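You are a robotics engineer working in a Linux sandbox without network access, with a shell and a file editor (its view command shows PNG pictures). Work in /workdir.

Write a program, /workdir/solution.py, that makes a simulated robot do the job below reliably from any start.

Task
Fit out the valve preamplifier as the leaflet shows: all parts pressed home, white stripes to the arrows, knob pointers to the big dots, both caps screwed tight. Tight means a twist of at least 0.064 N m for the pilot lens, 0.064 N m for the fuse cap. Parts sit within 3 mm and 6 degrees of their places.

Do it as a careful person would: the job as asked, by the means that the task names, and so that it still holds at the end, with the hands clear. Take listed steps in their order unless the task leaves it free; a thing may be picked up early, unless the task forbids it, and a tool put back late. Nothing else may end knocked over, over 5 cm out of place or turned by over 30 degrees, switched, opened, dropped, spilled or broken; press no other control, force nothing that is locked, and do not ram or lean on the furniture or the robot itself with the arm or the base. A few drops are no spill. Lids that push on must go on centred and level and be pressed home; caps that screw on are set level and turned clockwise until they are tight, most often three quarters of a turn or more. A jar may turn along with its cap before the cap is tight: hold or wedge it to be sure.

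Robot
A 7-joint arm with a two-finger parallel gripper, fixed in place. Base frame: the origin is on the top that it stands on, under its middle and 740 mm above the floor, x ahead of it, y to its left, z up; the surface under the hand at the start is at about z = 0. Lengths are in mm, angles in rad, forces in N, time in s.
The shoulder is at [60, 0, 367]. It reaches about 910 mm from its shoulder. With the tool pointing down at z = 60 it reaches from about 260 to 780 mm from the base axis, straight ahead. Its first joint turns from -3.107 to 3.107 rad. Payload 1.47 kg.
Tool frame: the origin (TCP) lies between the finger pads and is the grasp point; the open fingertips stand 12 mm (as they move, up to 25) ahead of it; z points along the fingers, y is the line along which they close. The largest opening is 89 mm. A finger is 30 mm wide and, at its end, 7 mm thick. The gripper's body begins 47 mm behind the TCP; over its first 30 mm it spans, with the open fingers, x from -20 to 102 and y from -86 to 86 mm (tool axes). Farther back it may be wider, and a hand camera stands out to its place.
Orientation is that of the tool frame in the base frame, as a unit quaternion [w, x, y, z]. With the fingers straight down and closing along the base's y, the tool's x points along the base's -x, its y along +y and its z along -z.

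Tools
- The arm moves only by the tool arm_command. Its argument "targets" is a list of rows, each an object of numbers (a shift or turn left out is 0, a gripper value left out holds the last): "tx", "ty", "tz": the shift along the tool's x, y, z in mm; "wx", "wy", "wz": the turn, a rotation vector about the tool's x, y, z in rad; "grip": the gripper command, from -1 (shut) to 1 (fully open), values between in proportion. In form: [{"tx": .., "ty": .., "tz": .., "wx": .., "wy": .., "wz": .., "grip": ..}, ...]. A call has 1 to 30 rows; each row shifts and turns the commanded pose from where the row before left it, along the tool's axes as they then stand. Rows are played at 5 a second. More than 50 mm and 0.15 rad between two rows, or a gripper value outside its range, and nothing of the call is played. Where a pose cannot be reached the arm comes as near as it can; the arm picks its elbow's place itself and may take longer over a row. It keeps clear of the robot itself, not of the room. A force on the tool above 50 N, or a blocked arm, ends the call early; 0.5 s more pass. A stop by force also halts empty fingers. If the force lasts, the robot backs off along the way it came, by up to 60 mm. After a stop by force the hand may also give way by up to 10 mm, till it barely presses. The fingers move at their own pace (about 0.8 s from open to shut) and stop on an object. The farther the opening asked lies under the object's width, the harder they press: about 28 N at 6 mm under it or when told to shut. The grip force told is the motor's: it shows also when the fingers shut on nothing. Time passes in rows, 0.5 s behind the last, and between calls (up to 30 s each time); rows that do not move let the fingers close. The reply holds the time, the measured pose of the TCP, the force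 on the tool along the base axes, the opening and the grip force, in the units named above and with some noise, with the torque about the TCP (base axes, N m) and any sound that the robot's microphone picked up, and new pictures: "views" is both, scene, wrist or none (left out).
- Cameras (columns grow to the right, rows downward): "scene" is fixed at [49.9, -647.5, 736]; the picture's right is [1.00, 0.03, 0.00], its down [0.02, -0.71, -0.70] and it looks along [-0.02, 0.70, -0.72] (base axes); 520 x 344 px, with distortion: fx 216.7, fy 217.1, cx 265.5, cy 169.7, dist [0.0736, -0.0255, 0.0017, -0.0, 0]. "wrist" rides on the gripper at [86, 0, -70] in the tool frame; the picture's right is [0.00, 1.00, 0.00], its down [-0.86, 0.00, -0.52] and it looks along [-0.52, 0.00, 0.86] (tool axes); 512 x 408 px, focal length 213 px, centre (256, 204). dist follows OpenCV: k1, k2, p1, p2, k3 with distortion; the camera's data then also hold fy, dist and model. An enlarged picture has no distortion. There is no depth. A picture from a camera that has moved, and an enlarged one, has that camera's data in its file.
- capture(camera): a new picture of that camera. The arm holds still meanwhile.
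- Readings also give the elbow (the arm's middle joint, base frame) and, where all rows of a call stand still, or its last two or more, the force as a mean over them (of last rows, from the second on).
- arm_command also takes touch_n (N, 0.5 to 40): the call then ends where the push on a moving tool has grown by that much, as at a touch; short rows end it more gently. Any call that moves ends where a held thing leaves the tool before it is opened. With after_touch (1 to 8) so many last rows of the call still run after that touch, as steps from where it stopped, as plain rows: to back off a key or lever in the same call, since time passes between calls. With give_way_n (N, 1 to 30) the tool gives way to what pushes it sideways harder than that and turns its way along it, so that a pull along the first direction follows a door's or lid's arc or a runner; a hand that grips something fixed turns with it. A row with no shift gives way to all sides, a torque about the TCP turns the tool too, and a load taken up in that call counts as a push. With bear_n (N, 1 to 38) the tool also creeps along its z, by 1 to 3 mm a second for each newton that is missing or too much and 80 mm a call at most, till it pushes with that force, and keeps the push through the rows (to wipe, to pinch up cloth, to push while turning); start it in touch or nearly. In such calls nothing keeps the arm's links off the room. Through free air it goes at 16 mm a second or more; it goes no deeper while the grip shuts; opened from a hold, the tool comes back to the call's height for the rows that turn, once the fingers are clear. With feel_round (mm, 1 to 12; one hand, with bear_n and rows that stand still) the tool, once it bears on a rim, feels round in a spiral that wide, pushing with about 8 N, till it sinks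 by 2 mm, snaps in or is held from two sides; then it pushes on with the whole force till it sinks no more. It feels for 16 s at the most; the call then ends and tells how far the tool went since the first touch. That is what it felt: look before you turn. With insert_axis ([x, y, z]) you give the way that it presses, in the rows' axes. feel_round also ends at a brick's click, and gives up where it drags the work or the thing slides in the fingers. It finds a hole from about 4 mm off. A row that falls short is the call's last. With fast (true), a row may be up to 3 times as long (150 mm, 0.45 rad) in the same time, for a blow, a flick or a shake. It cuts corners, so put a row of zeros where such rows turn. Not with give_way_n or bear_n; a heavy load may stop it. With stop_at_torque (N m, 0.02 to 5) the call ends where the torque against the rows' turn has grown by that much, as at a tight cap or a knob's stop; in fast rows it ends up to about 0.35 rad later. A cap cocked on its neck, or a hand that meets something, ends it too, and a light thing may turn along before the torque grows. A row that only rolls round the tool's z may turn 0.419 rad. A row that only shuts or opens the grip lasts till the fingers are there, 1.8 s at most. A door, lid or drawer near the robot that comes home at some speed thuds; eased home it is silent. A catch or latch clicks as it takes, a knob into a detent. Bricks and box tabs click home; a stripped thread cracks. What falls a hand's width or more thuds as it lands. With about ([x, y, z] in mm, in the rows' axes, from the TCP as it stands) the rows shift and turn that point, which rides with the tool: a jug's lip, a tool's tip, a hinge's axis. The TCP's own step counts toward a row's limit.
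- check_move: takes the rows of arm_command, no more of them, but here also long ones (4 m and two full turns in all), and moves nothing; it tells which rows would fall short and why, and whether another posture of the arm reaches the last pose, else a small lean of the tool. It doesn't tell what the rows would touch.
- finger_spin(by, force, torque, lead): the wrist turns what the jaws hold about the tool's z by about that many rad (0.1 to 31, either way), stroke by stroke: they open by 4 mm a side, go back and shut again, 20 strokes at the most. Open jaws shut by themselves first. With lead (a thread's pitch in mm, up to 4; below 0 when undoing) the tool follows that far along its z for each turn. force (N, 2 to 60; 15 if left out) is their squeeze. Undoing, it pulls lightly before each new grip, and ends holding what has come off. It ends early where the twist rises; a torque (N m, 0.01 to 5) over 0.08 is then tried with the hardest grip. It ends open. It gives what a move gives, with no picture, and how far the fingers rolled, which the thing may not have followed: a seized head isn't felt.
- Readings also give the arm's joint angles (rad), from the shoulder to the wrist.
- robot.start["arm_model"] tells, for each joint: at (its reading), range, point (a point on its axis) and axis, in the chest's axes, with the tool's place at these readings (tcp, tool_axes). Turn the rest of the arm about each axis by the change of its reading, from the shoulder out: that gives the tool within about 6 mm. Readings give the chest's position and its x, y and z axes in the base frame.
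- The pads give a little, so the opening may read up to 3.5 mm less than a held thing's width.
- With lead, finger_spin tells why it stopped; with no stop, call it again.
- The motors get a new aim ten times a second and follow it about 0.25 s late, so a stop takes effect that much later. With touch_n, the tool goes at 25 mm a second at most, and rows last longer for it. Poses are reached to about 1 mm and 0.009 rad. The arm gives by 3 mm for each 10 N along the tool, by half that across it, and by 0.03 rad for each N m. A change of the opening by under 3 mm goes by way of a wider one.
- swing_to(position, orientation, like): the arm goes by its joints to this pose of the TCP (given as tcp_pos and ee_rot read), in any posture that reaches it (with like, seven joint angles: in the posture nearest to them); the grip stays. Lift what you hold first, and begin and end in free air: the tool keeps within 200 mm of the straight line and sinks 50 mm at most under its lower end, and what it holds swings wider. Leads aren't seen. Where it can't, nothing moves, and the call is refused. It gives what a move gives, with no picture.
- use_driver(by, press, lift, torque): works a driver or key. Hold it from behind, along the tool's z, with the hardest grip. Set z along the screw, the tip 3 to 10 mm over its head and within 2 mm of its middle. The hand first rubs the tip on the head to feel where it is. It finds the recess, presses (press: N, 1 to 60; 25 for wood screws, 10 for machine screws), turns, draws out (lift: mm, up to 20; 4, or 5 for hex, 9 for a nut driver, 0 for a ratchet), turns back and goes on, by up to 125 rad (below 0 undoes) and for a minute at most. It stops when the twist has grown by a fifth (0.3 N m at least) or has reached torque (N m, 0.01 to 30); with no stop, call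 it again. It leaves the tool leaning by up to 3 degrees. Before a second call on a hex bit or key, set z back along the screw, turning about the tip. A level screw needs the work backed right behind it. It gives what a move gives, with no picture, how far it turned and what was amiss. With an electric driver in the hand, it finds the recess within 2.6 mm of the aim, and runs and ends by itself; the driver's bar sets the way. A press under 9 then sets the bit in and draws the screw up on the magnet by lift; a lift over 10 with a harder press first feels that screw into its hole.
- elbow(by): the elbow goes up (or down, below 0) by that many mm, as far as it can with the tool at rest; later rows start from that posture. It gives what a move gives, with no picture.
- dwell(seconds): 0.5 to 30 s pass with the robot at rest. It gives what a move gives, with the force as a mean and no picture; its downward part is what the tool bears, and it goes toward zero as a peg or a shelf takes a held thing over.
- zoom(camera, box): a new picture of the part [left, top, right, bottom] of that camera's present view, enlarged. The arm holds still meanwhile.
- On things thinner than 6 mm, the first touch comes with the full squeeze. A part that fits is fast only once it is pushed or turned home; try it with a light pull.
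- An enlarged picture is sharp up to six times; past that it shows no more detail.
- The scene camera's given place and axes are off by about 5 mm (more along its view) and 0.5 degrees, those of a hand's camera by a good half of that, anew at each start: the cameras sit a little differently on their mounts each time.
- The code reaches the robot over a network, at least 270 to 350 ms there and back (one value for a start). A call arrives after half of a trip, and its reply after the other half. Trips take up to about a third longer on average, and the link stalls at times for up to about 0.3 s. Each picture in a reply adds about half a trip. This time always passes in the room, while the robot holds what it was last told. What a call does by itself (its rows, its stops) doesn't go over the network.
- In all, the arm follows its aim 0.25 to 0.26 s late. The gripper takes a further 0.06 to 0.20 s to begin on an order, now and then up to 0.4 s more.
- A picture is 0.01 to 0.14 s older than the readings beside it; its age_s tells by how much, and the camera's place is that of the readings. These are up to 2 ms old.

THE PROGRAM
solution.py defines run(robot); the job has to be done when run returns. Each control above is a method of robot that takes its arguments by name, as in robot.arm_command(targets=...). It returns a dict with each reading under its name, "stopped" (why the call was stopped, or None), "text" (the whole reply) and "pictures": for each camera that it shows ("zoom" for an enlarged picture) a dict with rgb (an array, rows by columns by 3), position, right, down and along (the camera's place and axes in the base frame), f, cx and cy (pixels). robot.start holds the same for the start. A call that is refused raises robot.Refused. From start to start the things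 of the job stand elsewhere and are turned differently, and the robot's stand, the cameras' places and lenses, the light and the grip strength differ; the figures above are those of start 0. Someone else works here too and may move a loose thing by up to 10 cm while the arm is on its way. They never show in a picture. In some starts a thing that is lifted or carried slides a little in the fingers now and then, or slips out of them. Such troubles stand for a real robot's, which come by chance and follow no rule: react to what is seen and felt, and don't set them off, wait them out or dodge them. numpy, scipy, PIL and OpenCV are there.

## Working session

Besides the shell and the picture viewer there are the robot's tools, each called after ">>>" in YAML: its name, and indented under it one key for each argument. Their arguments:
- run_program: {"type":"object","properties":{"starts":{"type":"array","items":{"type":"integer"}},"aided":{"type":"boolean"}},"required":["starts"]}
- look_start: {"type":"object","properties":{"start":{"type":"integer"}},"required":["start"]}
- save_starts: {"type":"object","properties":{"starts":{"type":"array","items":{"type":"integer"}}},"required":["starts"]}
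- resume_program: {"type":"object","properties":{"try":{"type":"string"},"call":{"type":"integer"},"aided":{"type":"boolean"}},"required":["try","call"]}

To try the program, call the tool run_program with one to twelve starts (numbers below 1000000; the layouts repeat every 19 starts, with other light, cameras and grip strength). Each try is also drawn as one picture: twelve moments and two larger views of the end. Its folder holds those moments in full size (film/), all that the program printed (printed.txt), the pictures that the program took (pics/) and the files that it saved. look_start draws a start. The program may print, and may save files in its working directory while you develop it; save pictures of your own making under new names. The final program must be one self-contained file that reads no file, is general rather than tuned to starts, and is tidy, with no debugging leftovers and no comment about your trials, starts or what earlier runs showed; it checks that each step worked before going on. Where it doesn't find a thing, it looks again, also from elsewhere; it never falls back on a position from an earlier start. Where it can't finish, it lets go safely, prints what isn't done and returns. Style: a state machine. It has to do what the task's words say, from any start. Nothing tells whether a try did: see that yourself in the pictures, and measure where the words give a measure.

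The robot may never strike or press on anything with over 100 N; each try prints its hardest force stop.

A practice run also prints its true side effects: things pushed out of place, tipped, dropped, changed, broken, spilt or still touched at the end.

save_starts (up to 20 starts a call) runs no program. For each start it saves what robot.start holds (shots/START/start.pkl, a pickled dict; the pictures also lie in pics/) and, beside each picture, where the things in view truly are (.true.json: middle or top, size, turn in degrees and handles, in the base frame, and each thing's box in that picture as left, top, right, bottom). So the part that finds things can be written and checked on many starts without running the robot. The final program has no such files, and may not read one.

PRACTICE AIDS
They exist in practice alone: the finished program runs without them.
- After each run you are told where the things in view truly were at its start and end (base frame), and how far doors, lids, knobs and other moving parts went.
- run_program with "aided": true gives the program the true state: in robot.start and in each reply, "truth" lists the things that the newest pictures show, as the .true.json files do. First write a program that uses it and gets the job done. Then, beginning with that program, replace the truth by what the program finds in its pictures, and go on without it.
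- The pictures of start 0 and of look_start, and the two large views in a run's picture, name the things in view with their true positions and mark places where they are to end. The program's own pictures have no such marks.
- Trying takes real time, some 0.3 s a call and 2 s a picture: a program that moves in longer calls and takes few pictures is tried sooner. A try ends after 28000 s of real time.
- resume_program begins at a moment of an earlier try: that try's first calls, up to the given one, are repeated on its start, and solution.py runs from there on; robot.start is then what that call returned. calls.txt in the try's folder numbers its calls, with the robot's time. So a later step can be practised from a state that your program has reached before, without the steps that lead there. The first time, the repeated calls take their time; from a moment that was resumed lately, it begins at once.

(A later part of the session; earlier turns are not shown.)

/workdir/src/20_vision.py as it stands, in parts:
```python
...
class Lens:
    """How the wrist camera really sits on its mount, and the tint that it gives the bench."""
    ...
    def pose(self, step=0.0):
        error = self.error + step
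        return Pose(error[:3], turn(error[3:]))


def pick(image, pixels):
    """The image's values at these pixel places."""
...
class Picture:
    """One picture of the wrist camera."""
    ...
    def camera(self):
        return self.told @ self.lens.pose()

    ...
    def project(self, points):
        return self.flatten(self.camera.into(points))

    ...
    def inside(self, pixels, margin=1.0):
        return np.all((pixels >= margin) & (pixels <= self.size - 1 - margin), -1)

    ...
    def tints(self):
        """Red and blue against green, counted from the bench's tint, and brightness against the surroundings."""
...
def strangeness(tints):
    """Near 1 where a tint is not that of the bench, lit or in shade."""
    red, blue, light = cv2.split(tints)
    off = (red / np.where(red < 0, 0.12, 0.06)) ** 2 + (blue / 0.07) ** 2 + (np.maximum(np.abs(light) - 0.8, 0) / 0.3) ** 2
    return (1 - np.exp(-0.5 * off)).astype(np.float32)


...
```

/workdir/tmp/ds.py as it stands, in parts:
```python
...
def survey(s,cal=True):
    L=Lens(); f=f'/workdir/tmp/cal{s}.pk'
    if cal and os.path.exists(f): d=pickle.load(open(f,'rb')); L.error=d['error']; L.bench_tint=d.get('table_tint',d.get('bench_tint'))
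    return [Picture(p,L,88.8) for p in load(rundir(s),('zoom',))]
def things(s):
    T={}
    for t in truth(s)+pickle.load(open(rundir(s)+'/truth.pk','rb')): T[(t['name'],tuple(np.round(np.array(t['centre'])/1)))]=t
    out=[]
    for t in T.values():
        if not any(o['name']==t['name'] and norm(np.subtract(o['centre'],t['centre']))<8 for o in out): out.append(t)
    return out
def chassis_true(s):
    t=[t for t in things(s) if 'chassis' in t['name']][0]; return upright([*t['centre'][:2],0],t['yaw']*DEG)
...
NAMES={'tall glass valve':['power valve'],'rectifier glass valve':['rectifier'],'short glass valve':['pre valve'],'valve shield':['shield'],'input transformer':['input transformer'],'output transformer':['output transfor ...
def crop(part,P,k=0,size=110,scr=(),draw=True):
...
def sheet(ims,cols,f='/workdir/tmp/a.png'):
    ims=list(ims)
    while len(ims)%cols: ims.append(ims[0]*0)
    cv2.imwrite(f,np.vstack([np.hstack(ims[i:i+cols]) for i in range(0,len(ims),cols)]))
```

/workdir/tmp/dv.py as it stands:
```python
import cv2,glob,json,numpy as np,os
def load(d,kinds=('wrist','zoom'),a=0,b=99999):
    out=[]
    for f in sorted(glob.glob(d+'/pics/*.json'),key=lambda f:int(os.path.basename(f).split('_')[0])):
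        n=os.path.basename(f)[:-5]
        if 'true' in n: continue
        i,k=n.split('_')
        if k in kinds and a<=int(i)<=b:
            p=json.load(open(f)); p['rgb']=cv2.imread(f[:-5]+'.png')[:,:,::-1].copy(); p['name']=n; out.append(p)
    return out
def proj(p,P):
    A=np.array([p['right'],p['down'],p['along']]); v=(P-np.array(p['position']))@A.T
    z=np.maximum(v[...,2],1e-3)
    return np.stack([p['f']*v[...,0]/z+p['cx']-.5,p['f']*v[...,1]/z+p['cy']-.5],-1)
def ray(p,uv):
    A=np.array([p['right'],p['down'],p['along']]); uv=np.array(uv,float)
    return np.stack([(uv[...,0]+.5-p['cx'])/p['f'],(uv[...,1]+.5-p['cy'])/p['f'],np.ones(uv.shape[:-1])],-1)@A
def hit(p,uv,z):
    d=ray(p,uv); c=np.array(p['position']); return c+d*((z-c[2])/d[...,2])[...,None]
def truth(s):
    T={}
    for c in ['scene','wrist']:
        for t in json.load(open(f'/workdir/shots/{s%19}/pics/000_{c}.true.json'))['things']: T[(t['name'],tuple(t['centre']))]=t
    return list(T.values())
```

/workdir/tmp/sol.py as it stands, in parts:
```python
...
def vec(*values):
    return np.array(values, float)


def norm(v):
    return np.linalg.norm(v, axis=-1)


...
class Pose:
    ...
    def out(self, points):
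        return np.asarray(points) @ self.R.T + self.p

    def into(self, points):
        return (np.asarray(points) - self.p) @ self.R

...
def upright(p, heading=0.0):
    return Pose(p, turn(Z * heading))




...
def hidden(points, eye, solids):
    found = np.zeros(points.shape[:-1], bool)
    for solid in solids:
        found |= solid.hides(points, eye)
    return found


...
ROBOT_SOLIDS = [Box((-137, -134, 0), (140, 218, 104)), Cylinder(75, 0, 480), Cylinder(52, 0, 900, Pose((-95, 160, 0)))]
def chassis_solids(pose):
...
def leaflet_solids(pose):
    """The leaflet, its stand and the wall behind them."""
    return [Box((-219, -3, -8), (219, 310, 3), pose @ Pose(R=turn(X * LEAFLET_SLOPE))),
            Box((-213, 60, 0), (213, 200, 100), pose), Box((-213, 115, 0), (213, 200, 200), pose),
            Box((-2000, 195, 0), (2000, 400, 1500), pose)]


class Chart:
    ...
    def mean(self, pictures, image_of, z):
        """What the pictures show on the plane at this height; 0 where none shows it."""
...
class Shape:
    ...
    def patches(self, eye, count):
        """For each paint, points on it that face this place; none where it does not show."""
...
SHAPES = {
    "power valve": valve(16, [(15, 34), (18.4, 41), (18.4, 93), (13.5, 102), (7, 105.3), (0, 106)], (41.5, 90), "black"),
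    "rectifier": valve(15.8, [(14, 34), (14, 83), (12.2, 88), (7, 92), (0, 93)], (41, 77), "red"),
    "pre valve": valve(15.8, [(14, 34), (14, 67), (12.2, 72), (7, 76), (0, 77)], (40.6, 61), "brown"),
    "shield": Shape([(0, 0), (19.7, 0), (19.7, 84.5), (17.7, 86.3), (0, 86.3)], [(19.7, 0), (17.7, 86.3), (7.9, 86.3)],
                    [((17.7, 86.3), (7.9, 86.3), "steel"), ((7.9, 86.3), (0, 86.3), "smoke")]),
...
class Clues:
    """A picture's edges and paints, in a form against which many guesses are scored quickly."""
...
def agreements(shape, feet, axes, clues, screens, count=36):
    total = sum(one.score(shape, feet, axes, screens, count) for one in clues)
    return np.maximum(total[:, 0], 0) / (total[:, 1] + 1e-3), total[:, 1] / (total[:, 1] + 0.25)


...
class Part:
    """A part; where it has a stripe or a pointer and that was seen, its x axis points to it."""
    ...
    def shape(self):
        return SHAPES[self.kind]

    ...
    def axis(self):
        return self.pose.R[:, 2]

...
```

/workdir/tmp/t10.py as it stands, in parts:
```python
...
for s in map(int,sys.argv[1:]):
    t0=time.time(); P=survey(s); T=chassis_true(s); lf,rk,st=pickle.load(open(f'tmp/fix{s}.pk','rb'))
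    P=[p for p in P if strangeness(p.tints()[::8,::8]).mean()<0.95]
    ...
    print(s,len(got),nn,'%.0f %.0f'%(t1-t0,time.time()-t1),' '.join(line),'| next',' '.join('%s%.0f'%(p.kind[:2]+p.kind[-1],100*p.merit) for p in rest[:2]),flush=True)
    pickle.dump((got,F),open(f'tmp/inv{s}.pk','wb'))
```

View /workdir/tmp/a.png

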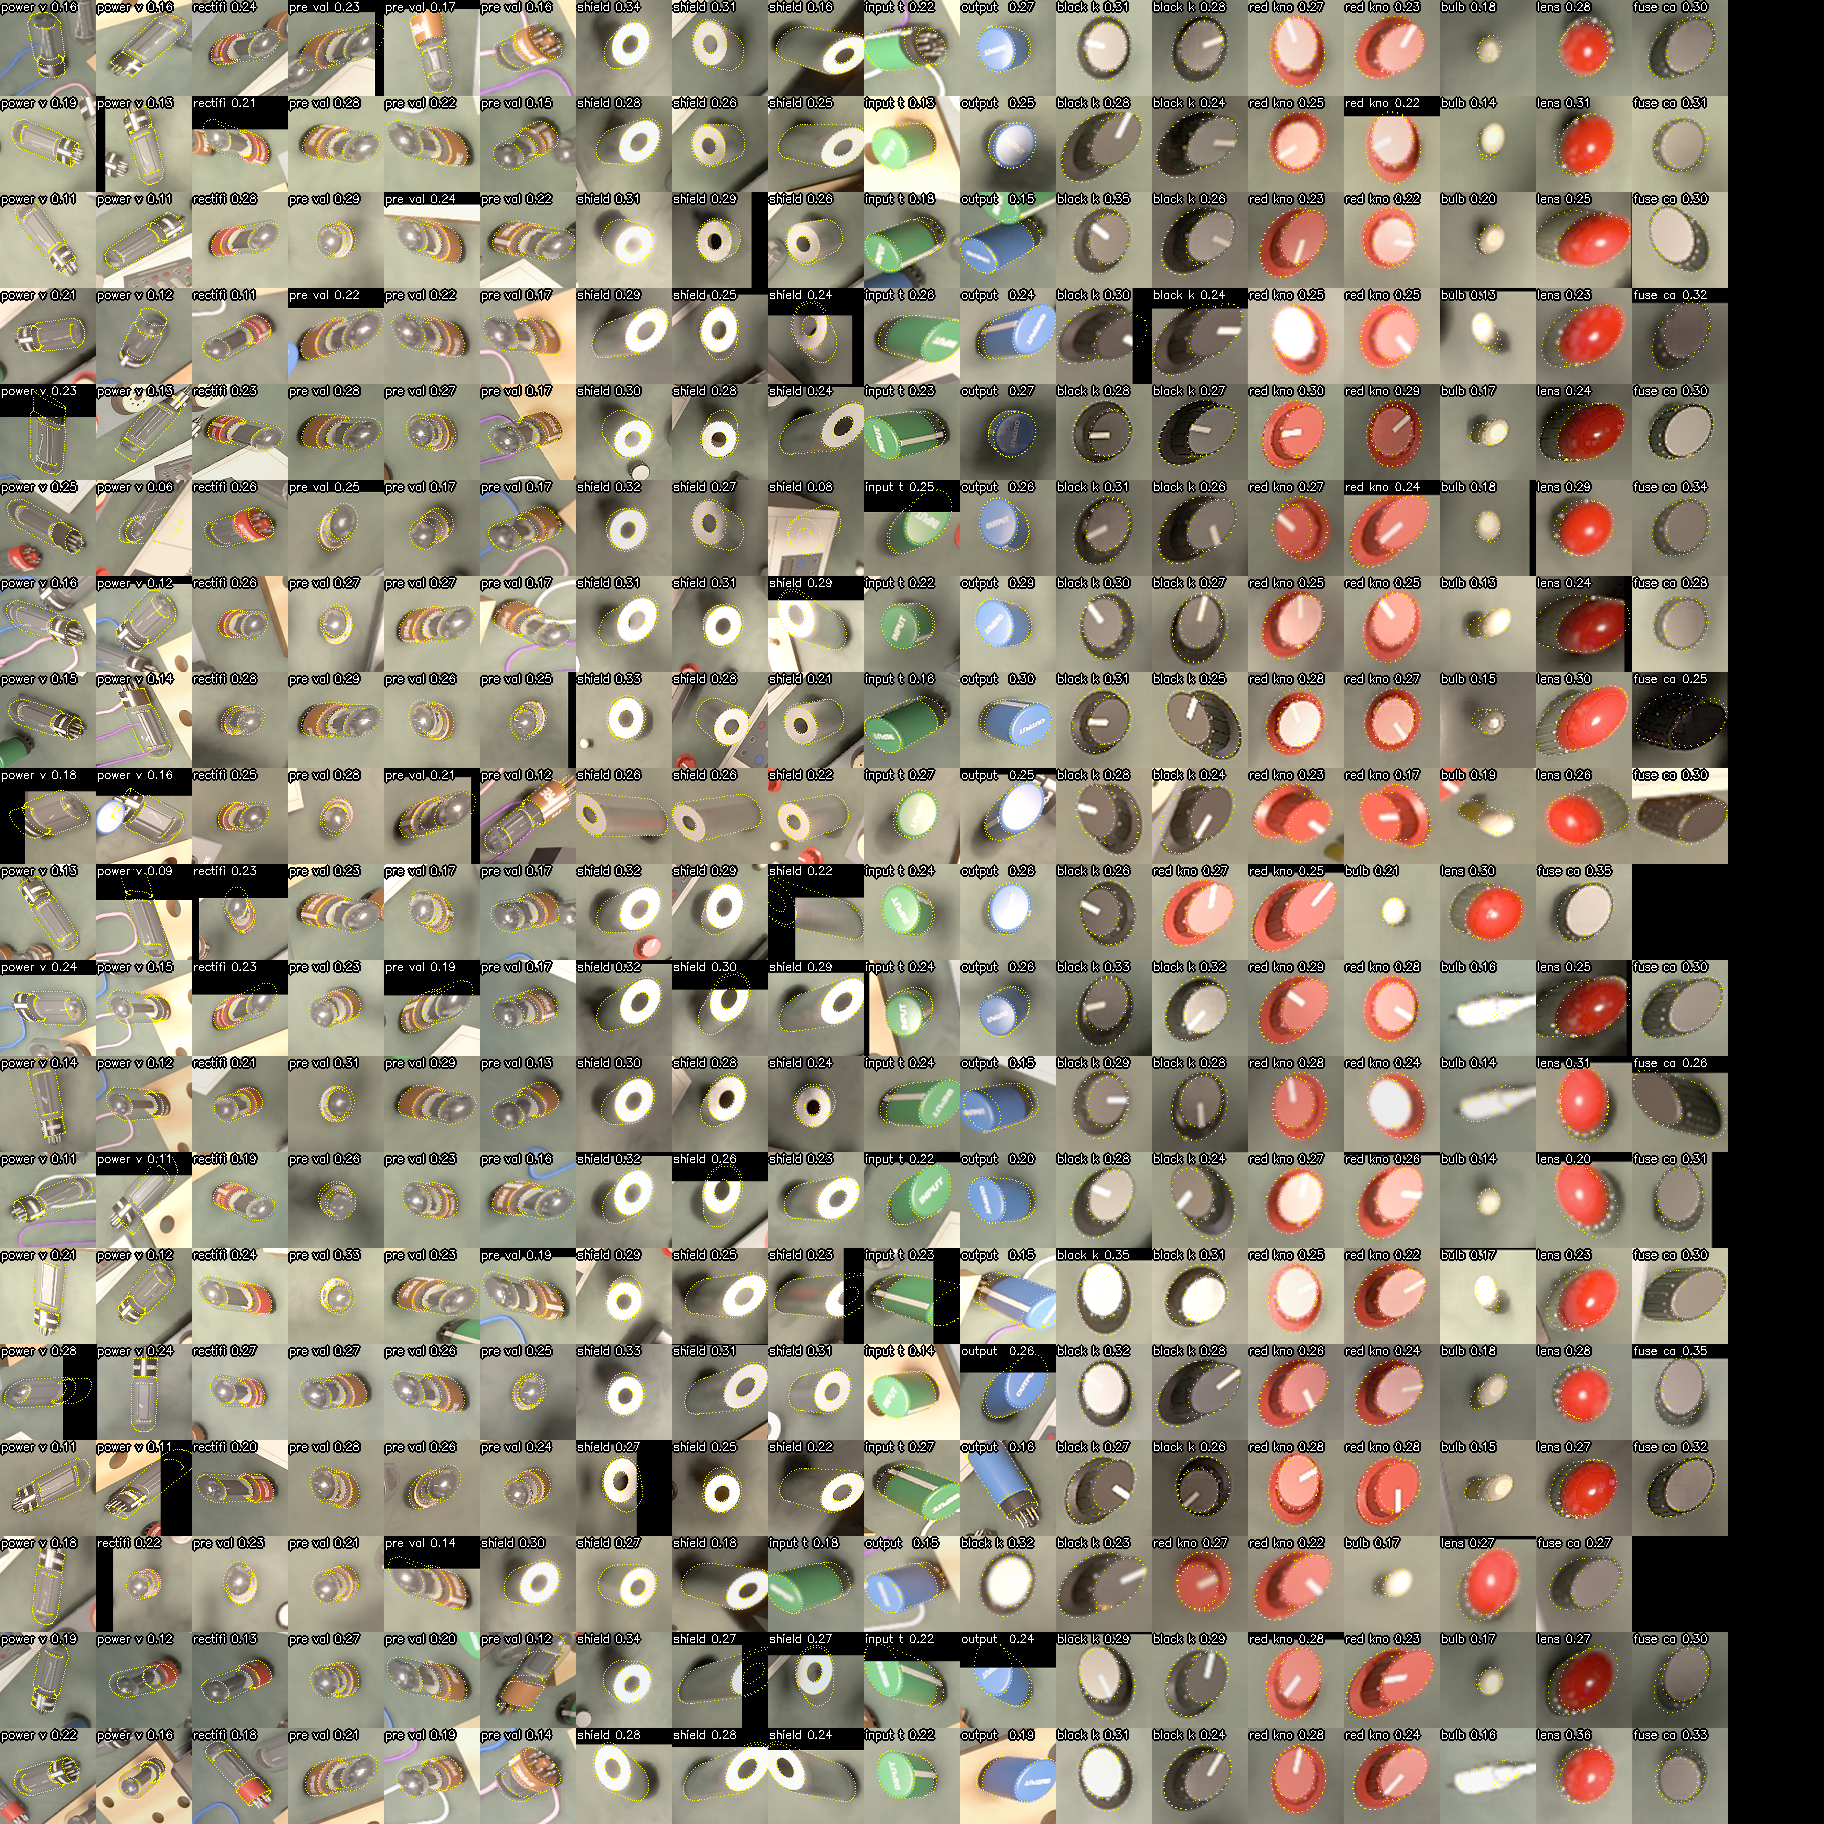

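```bash
cd /workdir && cat > tmp/t12.py <<'E'
from ds import *
from collections import defaultdict
D=defaultdict(list); A=defaultdict(list)
for s in range(19,38):
    P=survey(s); got,F=pickle.load(open(f'tmp/inv{s}.pk','rb')); lf,rk,st=pickle.load(open(f'tmp/fix{s}.pk','rb')); scr=chassis_solids(chassis_true(s))[:2]+leaflet_solids(lf)[:1]+ROBOT_SOLIDS[:1]
    tr=[t for t in things(s) if t['name'] in NAMES]; good=[]
    for p in got:
        d=[norm(p.middle-t['centre']) for t in tr if p.kind in NAMES[t['name']]]
        if p.kind=='bulb' and s in (29,30,37): continue
        if ('valve' in p.kind or 'trans' in p.kind or p.kind=='shield') and d and min(d)>5: continue
        good.append(p)
    good+=[Part('fuse',upright([*t['centre'][:2],0])) for t in tr if 'cartr' in t['name']]
    P=[p for p in P if any(p.inside(p.project(q.middle)) for q in good)]
    C=[Clues(p) for p in P]
    for q in good: A[q.kind,abs(q.axis[2])<.9].append(agreements(q.shape,q.pose.p[None],q.axis[None],C,scr,72)[0][0])
    for p in P:
        tn=p.tints()
        for q in good:
            if not p.inside(p.project(q.middle),30) or hidden(q.middle,p.camera.p,scr): continue
            for i,pts in enumerate(q.shape.patches(q.pose.into(p.camera.p),20)):
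                if pts is not None: D[q.kind,i].append(pick(tn,p.project(q.pose.out(pts))))
for k in sorted(A): print(k,len(A[k]),np.median(A[k],0),np.percentile(A[k],10,axis=0))
for k in sorted(D):
    v=np.concatenate(D[k]); print('%-18s'%k[0],k[1],'%-6s'%SHAPES[k[0]].paints[k[1]][2],*[np.percentile(v[:,c],[16,50,84]) for c in range(3)],'%.2f'%strangeness(v[:,None]).mean())
E
python3 tmp/t12.py
```

```text
('black knob', False) 37 [0.39 0.9  0.54 0.61 0.61] [0.35 0.83 0.45 0.48 0.56]
('bulb', False) 16 [0.29 0.92 0.5  0.2  0.46] [0.24 0.86 0.34 0.11 0.37]
('fuse', False) 19 [0.12 0.64 0.  ] [0.09 0.54 0.  ]
('fuse cap', False) 19 [0.41 0.89 0.49 0.7 ] [0.37 0.82 0.4  0.63]
('input transformer', False) 18 [0.37 0.77 0.63 0.63 0.39] [0.32 0.52 0.38 0.47 0.15]
('lens', False) 19 [0.35 0.89 0.88 0.5  0.  ] [0.31 0.81 0.81 0.39 0.  ]
('output transformer', False) 16 [0.4  0.84 0.68 0.65 0.35] [0.31 0.64 0.48 0.38 0.2 ]
('power valve', False) 3 [0.31 0.59 0.06 0.23 0.63] [0.3  0.59 0.06 0.17 0.63]
('power valve', True) 24 [0.26 0.83 0.34 0.64 0.51] [0.17 0.66 0.25 0.55 0.  ]
('pre valve', False) 52 [0.34 0.88 0.53 0.48 0.69] [0.28 0.71 0.3  0.4  0.57]
('pre valve', True) 4 [0.25 0.73 0.37 0.57 0.28] [0.22 0.67 0.26 0.53 0.  ]
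('rectifier', False) 17 [0.34 0.85 0.5  0.43 0.68] [0.28 0.7  0.38 0.39 0.57]
('rectifier', True) 2 [0.31 0.82 0.76 0.64 0.  ] [0.27 0.77 0.72 0.61 0.  ]
('red knob', False) 38 [0.38 0.89 0.69 0.49 0.37] [0.33 0.82 0.6  0.38 0.2 ]
('shield', False) 56 [0.4  0.78 0.61 0.6 ] [0.35 0.68 0.5  0.32]
black knob         0 black  [0.07 0.13 0.18] [-0.14 -0.05  0.02] [-1.44 -0.96 -0.52] 0.88
black knob         1 black  [0.06 0.11 0.18] [-0.17 -0.09 -0.03] [-1.99 -1.62 -1.26] 0.98
black knob         2 gloss  [0.04 0.12 0.17] [0.01 0.06 0.13] [-0.5  -0.02  0.52] 0.92
bulb               0 brass  [0.1  0.16 0.21] [-0.79 -0.57 -0.34] [-1.28 -1.02 -0.72] 1.00
bulb               1 cream  [0.09 0.12 0.16] [-0.29 -0.15 -0.06] [-0.78 -0.29  0.14] 0.93
bulb               2 cream  [-0.04  0.02  0.12] [-0.05  0.04  0.19] [0.4  0.62 0.84] 0.75
fuse               0 steel  [0.27 0.34 0.4 ] [-0.36 -0.26 -0.14] [-0.4  -0.02  0.29] 1.00
fuse cap           0 black  [-0.01  0.03  0.09] [-0.19 -0.11 -0.05] [-1.94 -1.57 -1.26] 0.95
fuse cap           1 gloss  [0.1  0.14 0.18] [0.01 0.05 0.09] [-0.62 -0.14  0.38] 0.94
input transformer  0 green  [-0.67 -0.52 -0.16] [-0.42 -0.38 -0.27] [-0.99 -0.65 -0.42] 0.95
input transformer  1 green  [-0.61 -0.4  -0.1 ] [-0.36 -0.22  0.05] [0.03 0.18 0.6 ] 0.87
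input transformer  2 black  [-0.15  0.    0.14] [-0.27 -0.13 -0.04] [-1.53 -1.26 -0.7 ] 0.90
lens               0 dark   [0.   0.03 0.09] [-0.15 -0.11 -0.08] [-0.89 -0.62 -0.41] 0.78
lens               1 ruby   [0.71 1.12 1.47] [-0.33 -0.22 -0.12] [-1.23 -0.88 -0.56] 1.00
output transformer 0 blue   [-0.43 -0.31 -0.1 ] [0.44 0.57 0.67] [-0.9  -0.57 -0.35] 1.00
output transformer 1 blue   [-0.34 -0.17 -0.03] [0.32 0.49 0.61] [0.22 0.37 0.62] 1.00
output transformer 2 black  [-0.11 -0.03  0.06] [-0.04  0.06  0.25] [-1.53 -1.26 -0.93] 0.86
power valve        0 black  [0.01 0.1  0.22] [-0.08  0.03  0.15] [-0.95 -0.35  0.49] 0.87
power valve        1 smoke  [0.05 0.07 0.09] [0.07 0.1  0.12] [-0.22 -0.01  0.19] 0.81
power valve        2 smoke  [0.04 0.08 0.12] [0.03 0.08 0.12] [-0.43 -0.22  0.01] 0.76
pre valve          0 brown  [0.2  0.42 0.56] [-0.4  -0.24 -0.04] [-0.88 -0.64 -0.04] 0.99
pre valve          1 smoke  [0.08 0.11 0.14] [0.   0.03 0.06] [-0.71 -0.24  0.2 ] 0.81
pre valve          2 smoke  [0.03 0.07 0.1 ] [0.08 0.11 0.16] [-0.3  -0.13  0.25] 0.87
rectifier          0 red    [0.45 0.81 1.2 ] [-0.14 -0.07  0.02] [-0.95 -0.63 -0.09] 1.00
rectifier          1 smoke  [0.07 0.1  0.14] [0.01 0.04 0.09] [-0.71 -0.45  0.18] 0.79
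rectifier          2 smoke  [0.03 0.08 0.1 ] [0.08 0.1  0.16] [-0.27 -0.1   0.29] 0.87
red knob           0 red    [0.75 1.09 1.35] [-0.17 -0.08  0.  ] [-0.79 -0.36 -0.09] 1.00
red knob           1 red    [1.11 1.38 1.61] [-0.35 -0.24 -0.12] [-1.54 -1.15 -0.81] 1.00
red knob           2 red    [0.06 0.52 1.03] [-0.01  0.08  0.16] [0.05 0.3  0.6 ] 0.99
shield             0 steel  [-0.05 -0.01  0.1 ] [0.09 0.17 0.23] [0.51 0.73 1.  ] 0.92
shield             1 smoke  [0.08 0.12 0.17] [0.   0.07 0.11] [-0.83 -0.34  0.06] 0.91
```

```bash
cd /workdir && cat > tmp/t13.py <<'E'
from ds import *
ims=[]
for s in (19,22,25,27,31,36):
    P=survey(s); q=[Part('fuse',upright([*t['centre'][:2],0])) for t in things(s) if 'cartr' in t['name']][0]
    ims+=[crop(q,P,k,150,draw=k==1) for k in (0,1)]
t=[t for t in things(22) if 'cartr' in t['name']][0]; q=Part('fuse',upright([*t['centre'][:2],0]))
L=Lens(); L.error=vec(1.03,.63,-8.18,0,-.0008,.0022)
for d in ('009_start3','010_start3','011_start3','012_start3'):
    P=[Picture(p,L,88.8) for p in load('runs/'+d)]
    ims+=[crop(q,P,k,150,draw=False) for k in (0,1,2)]
sheet(ims,12)
E
python3 tmp/t13.py
```

```text
(no output)
```

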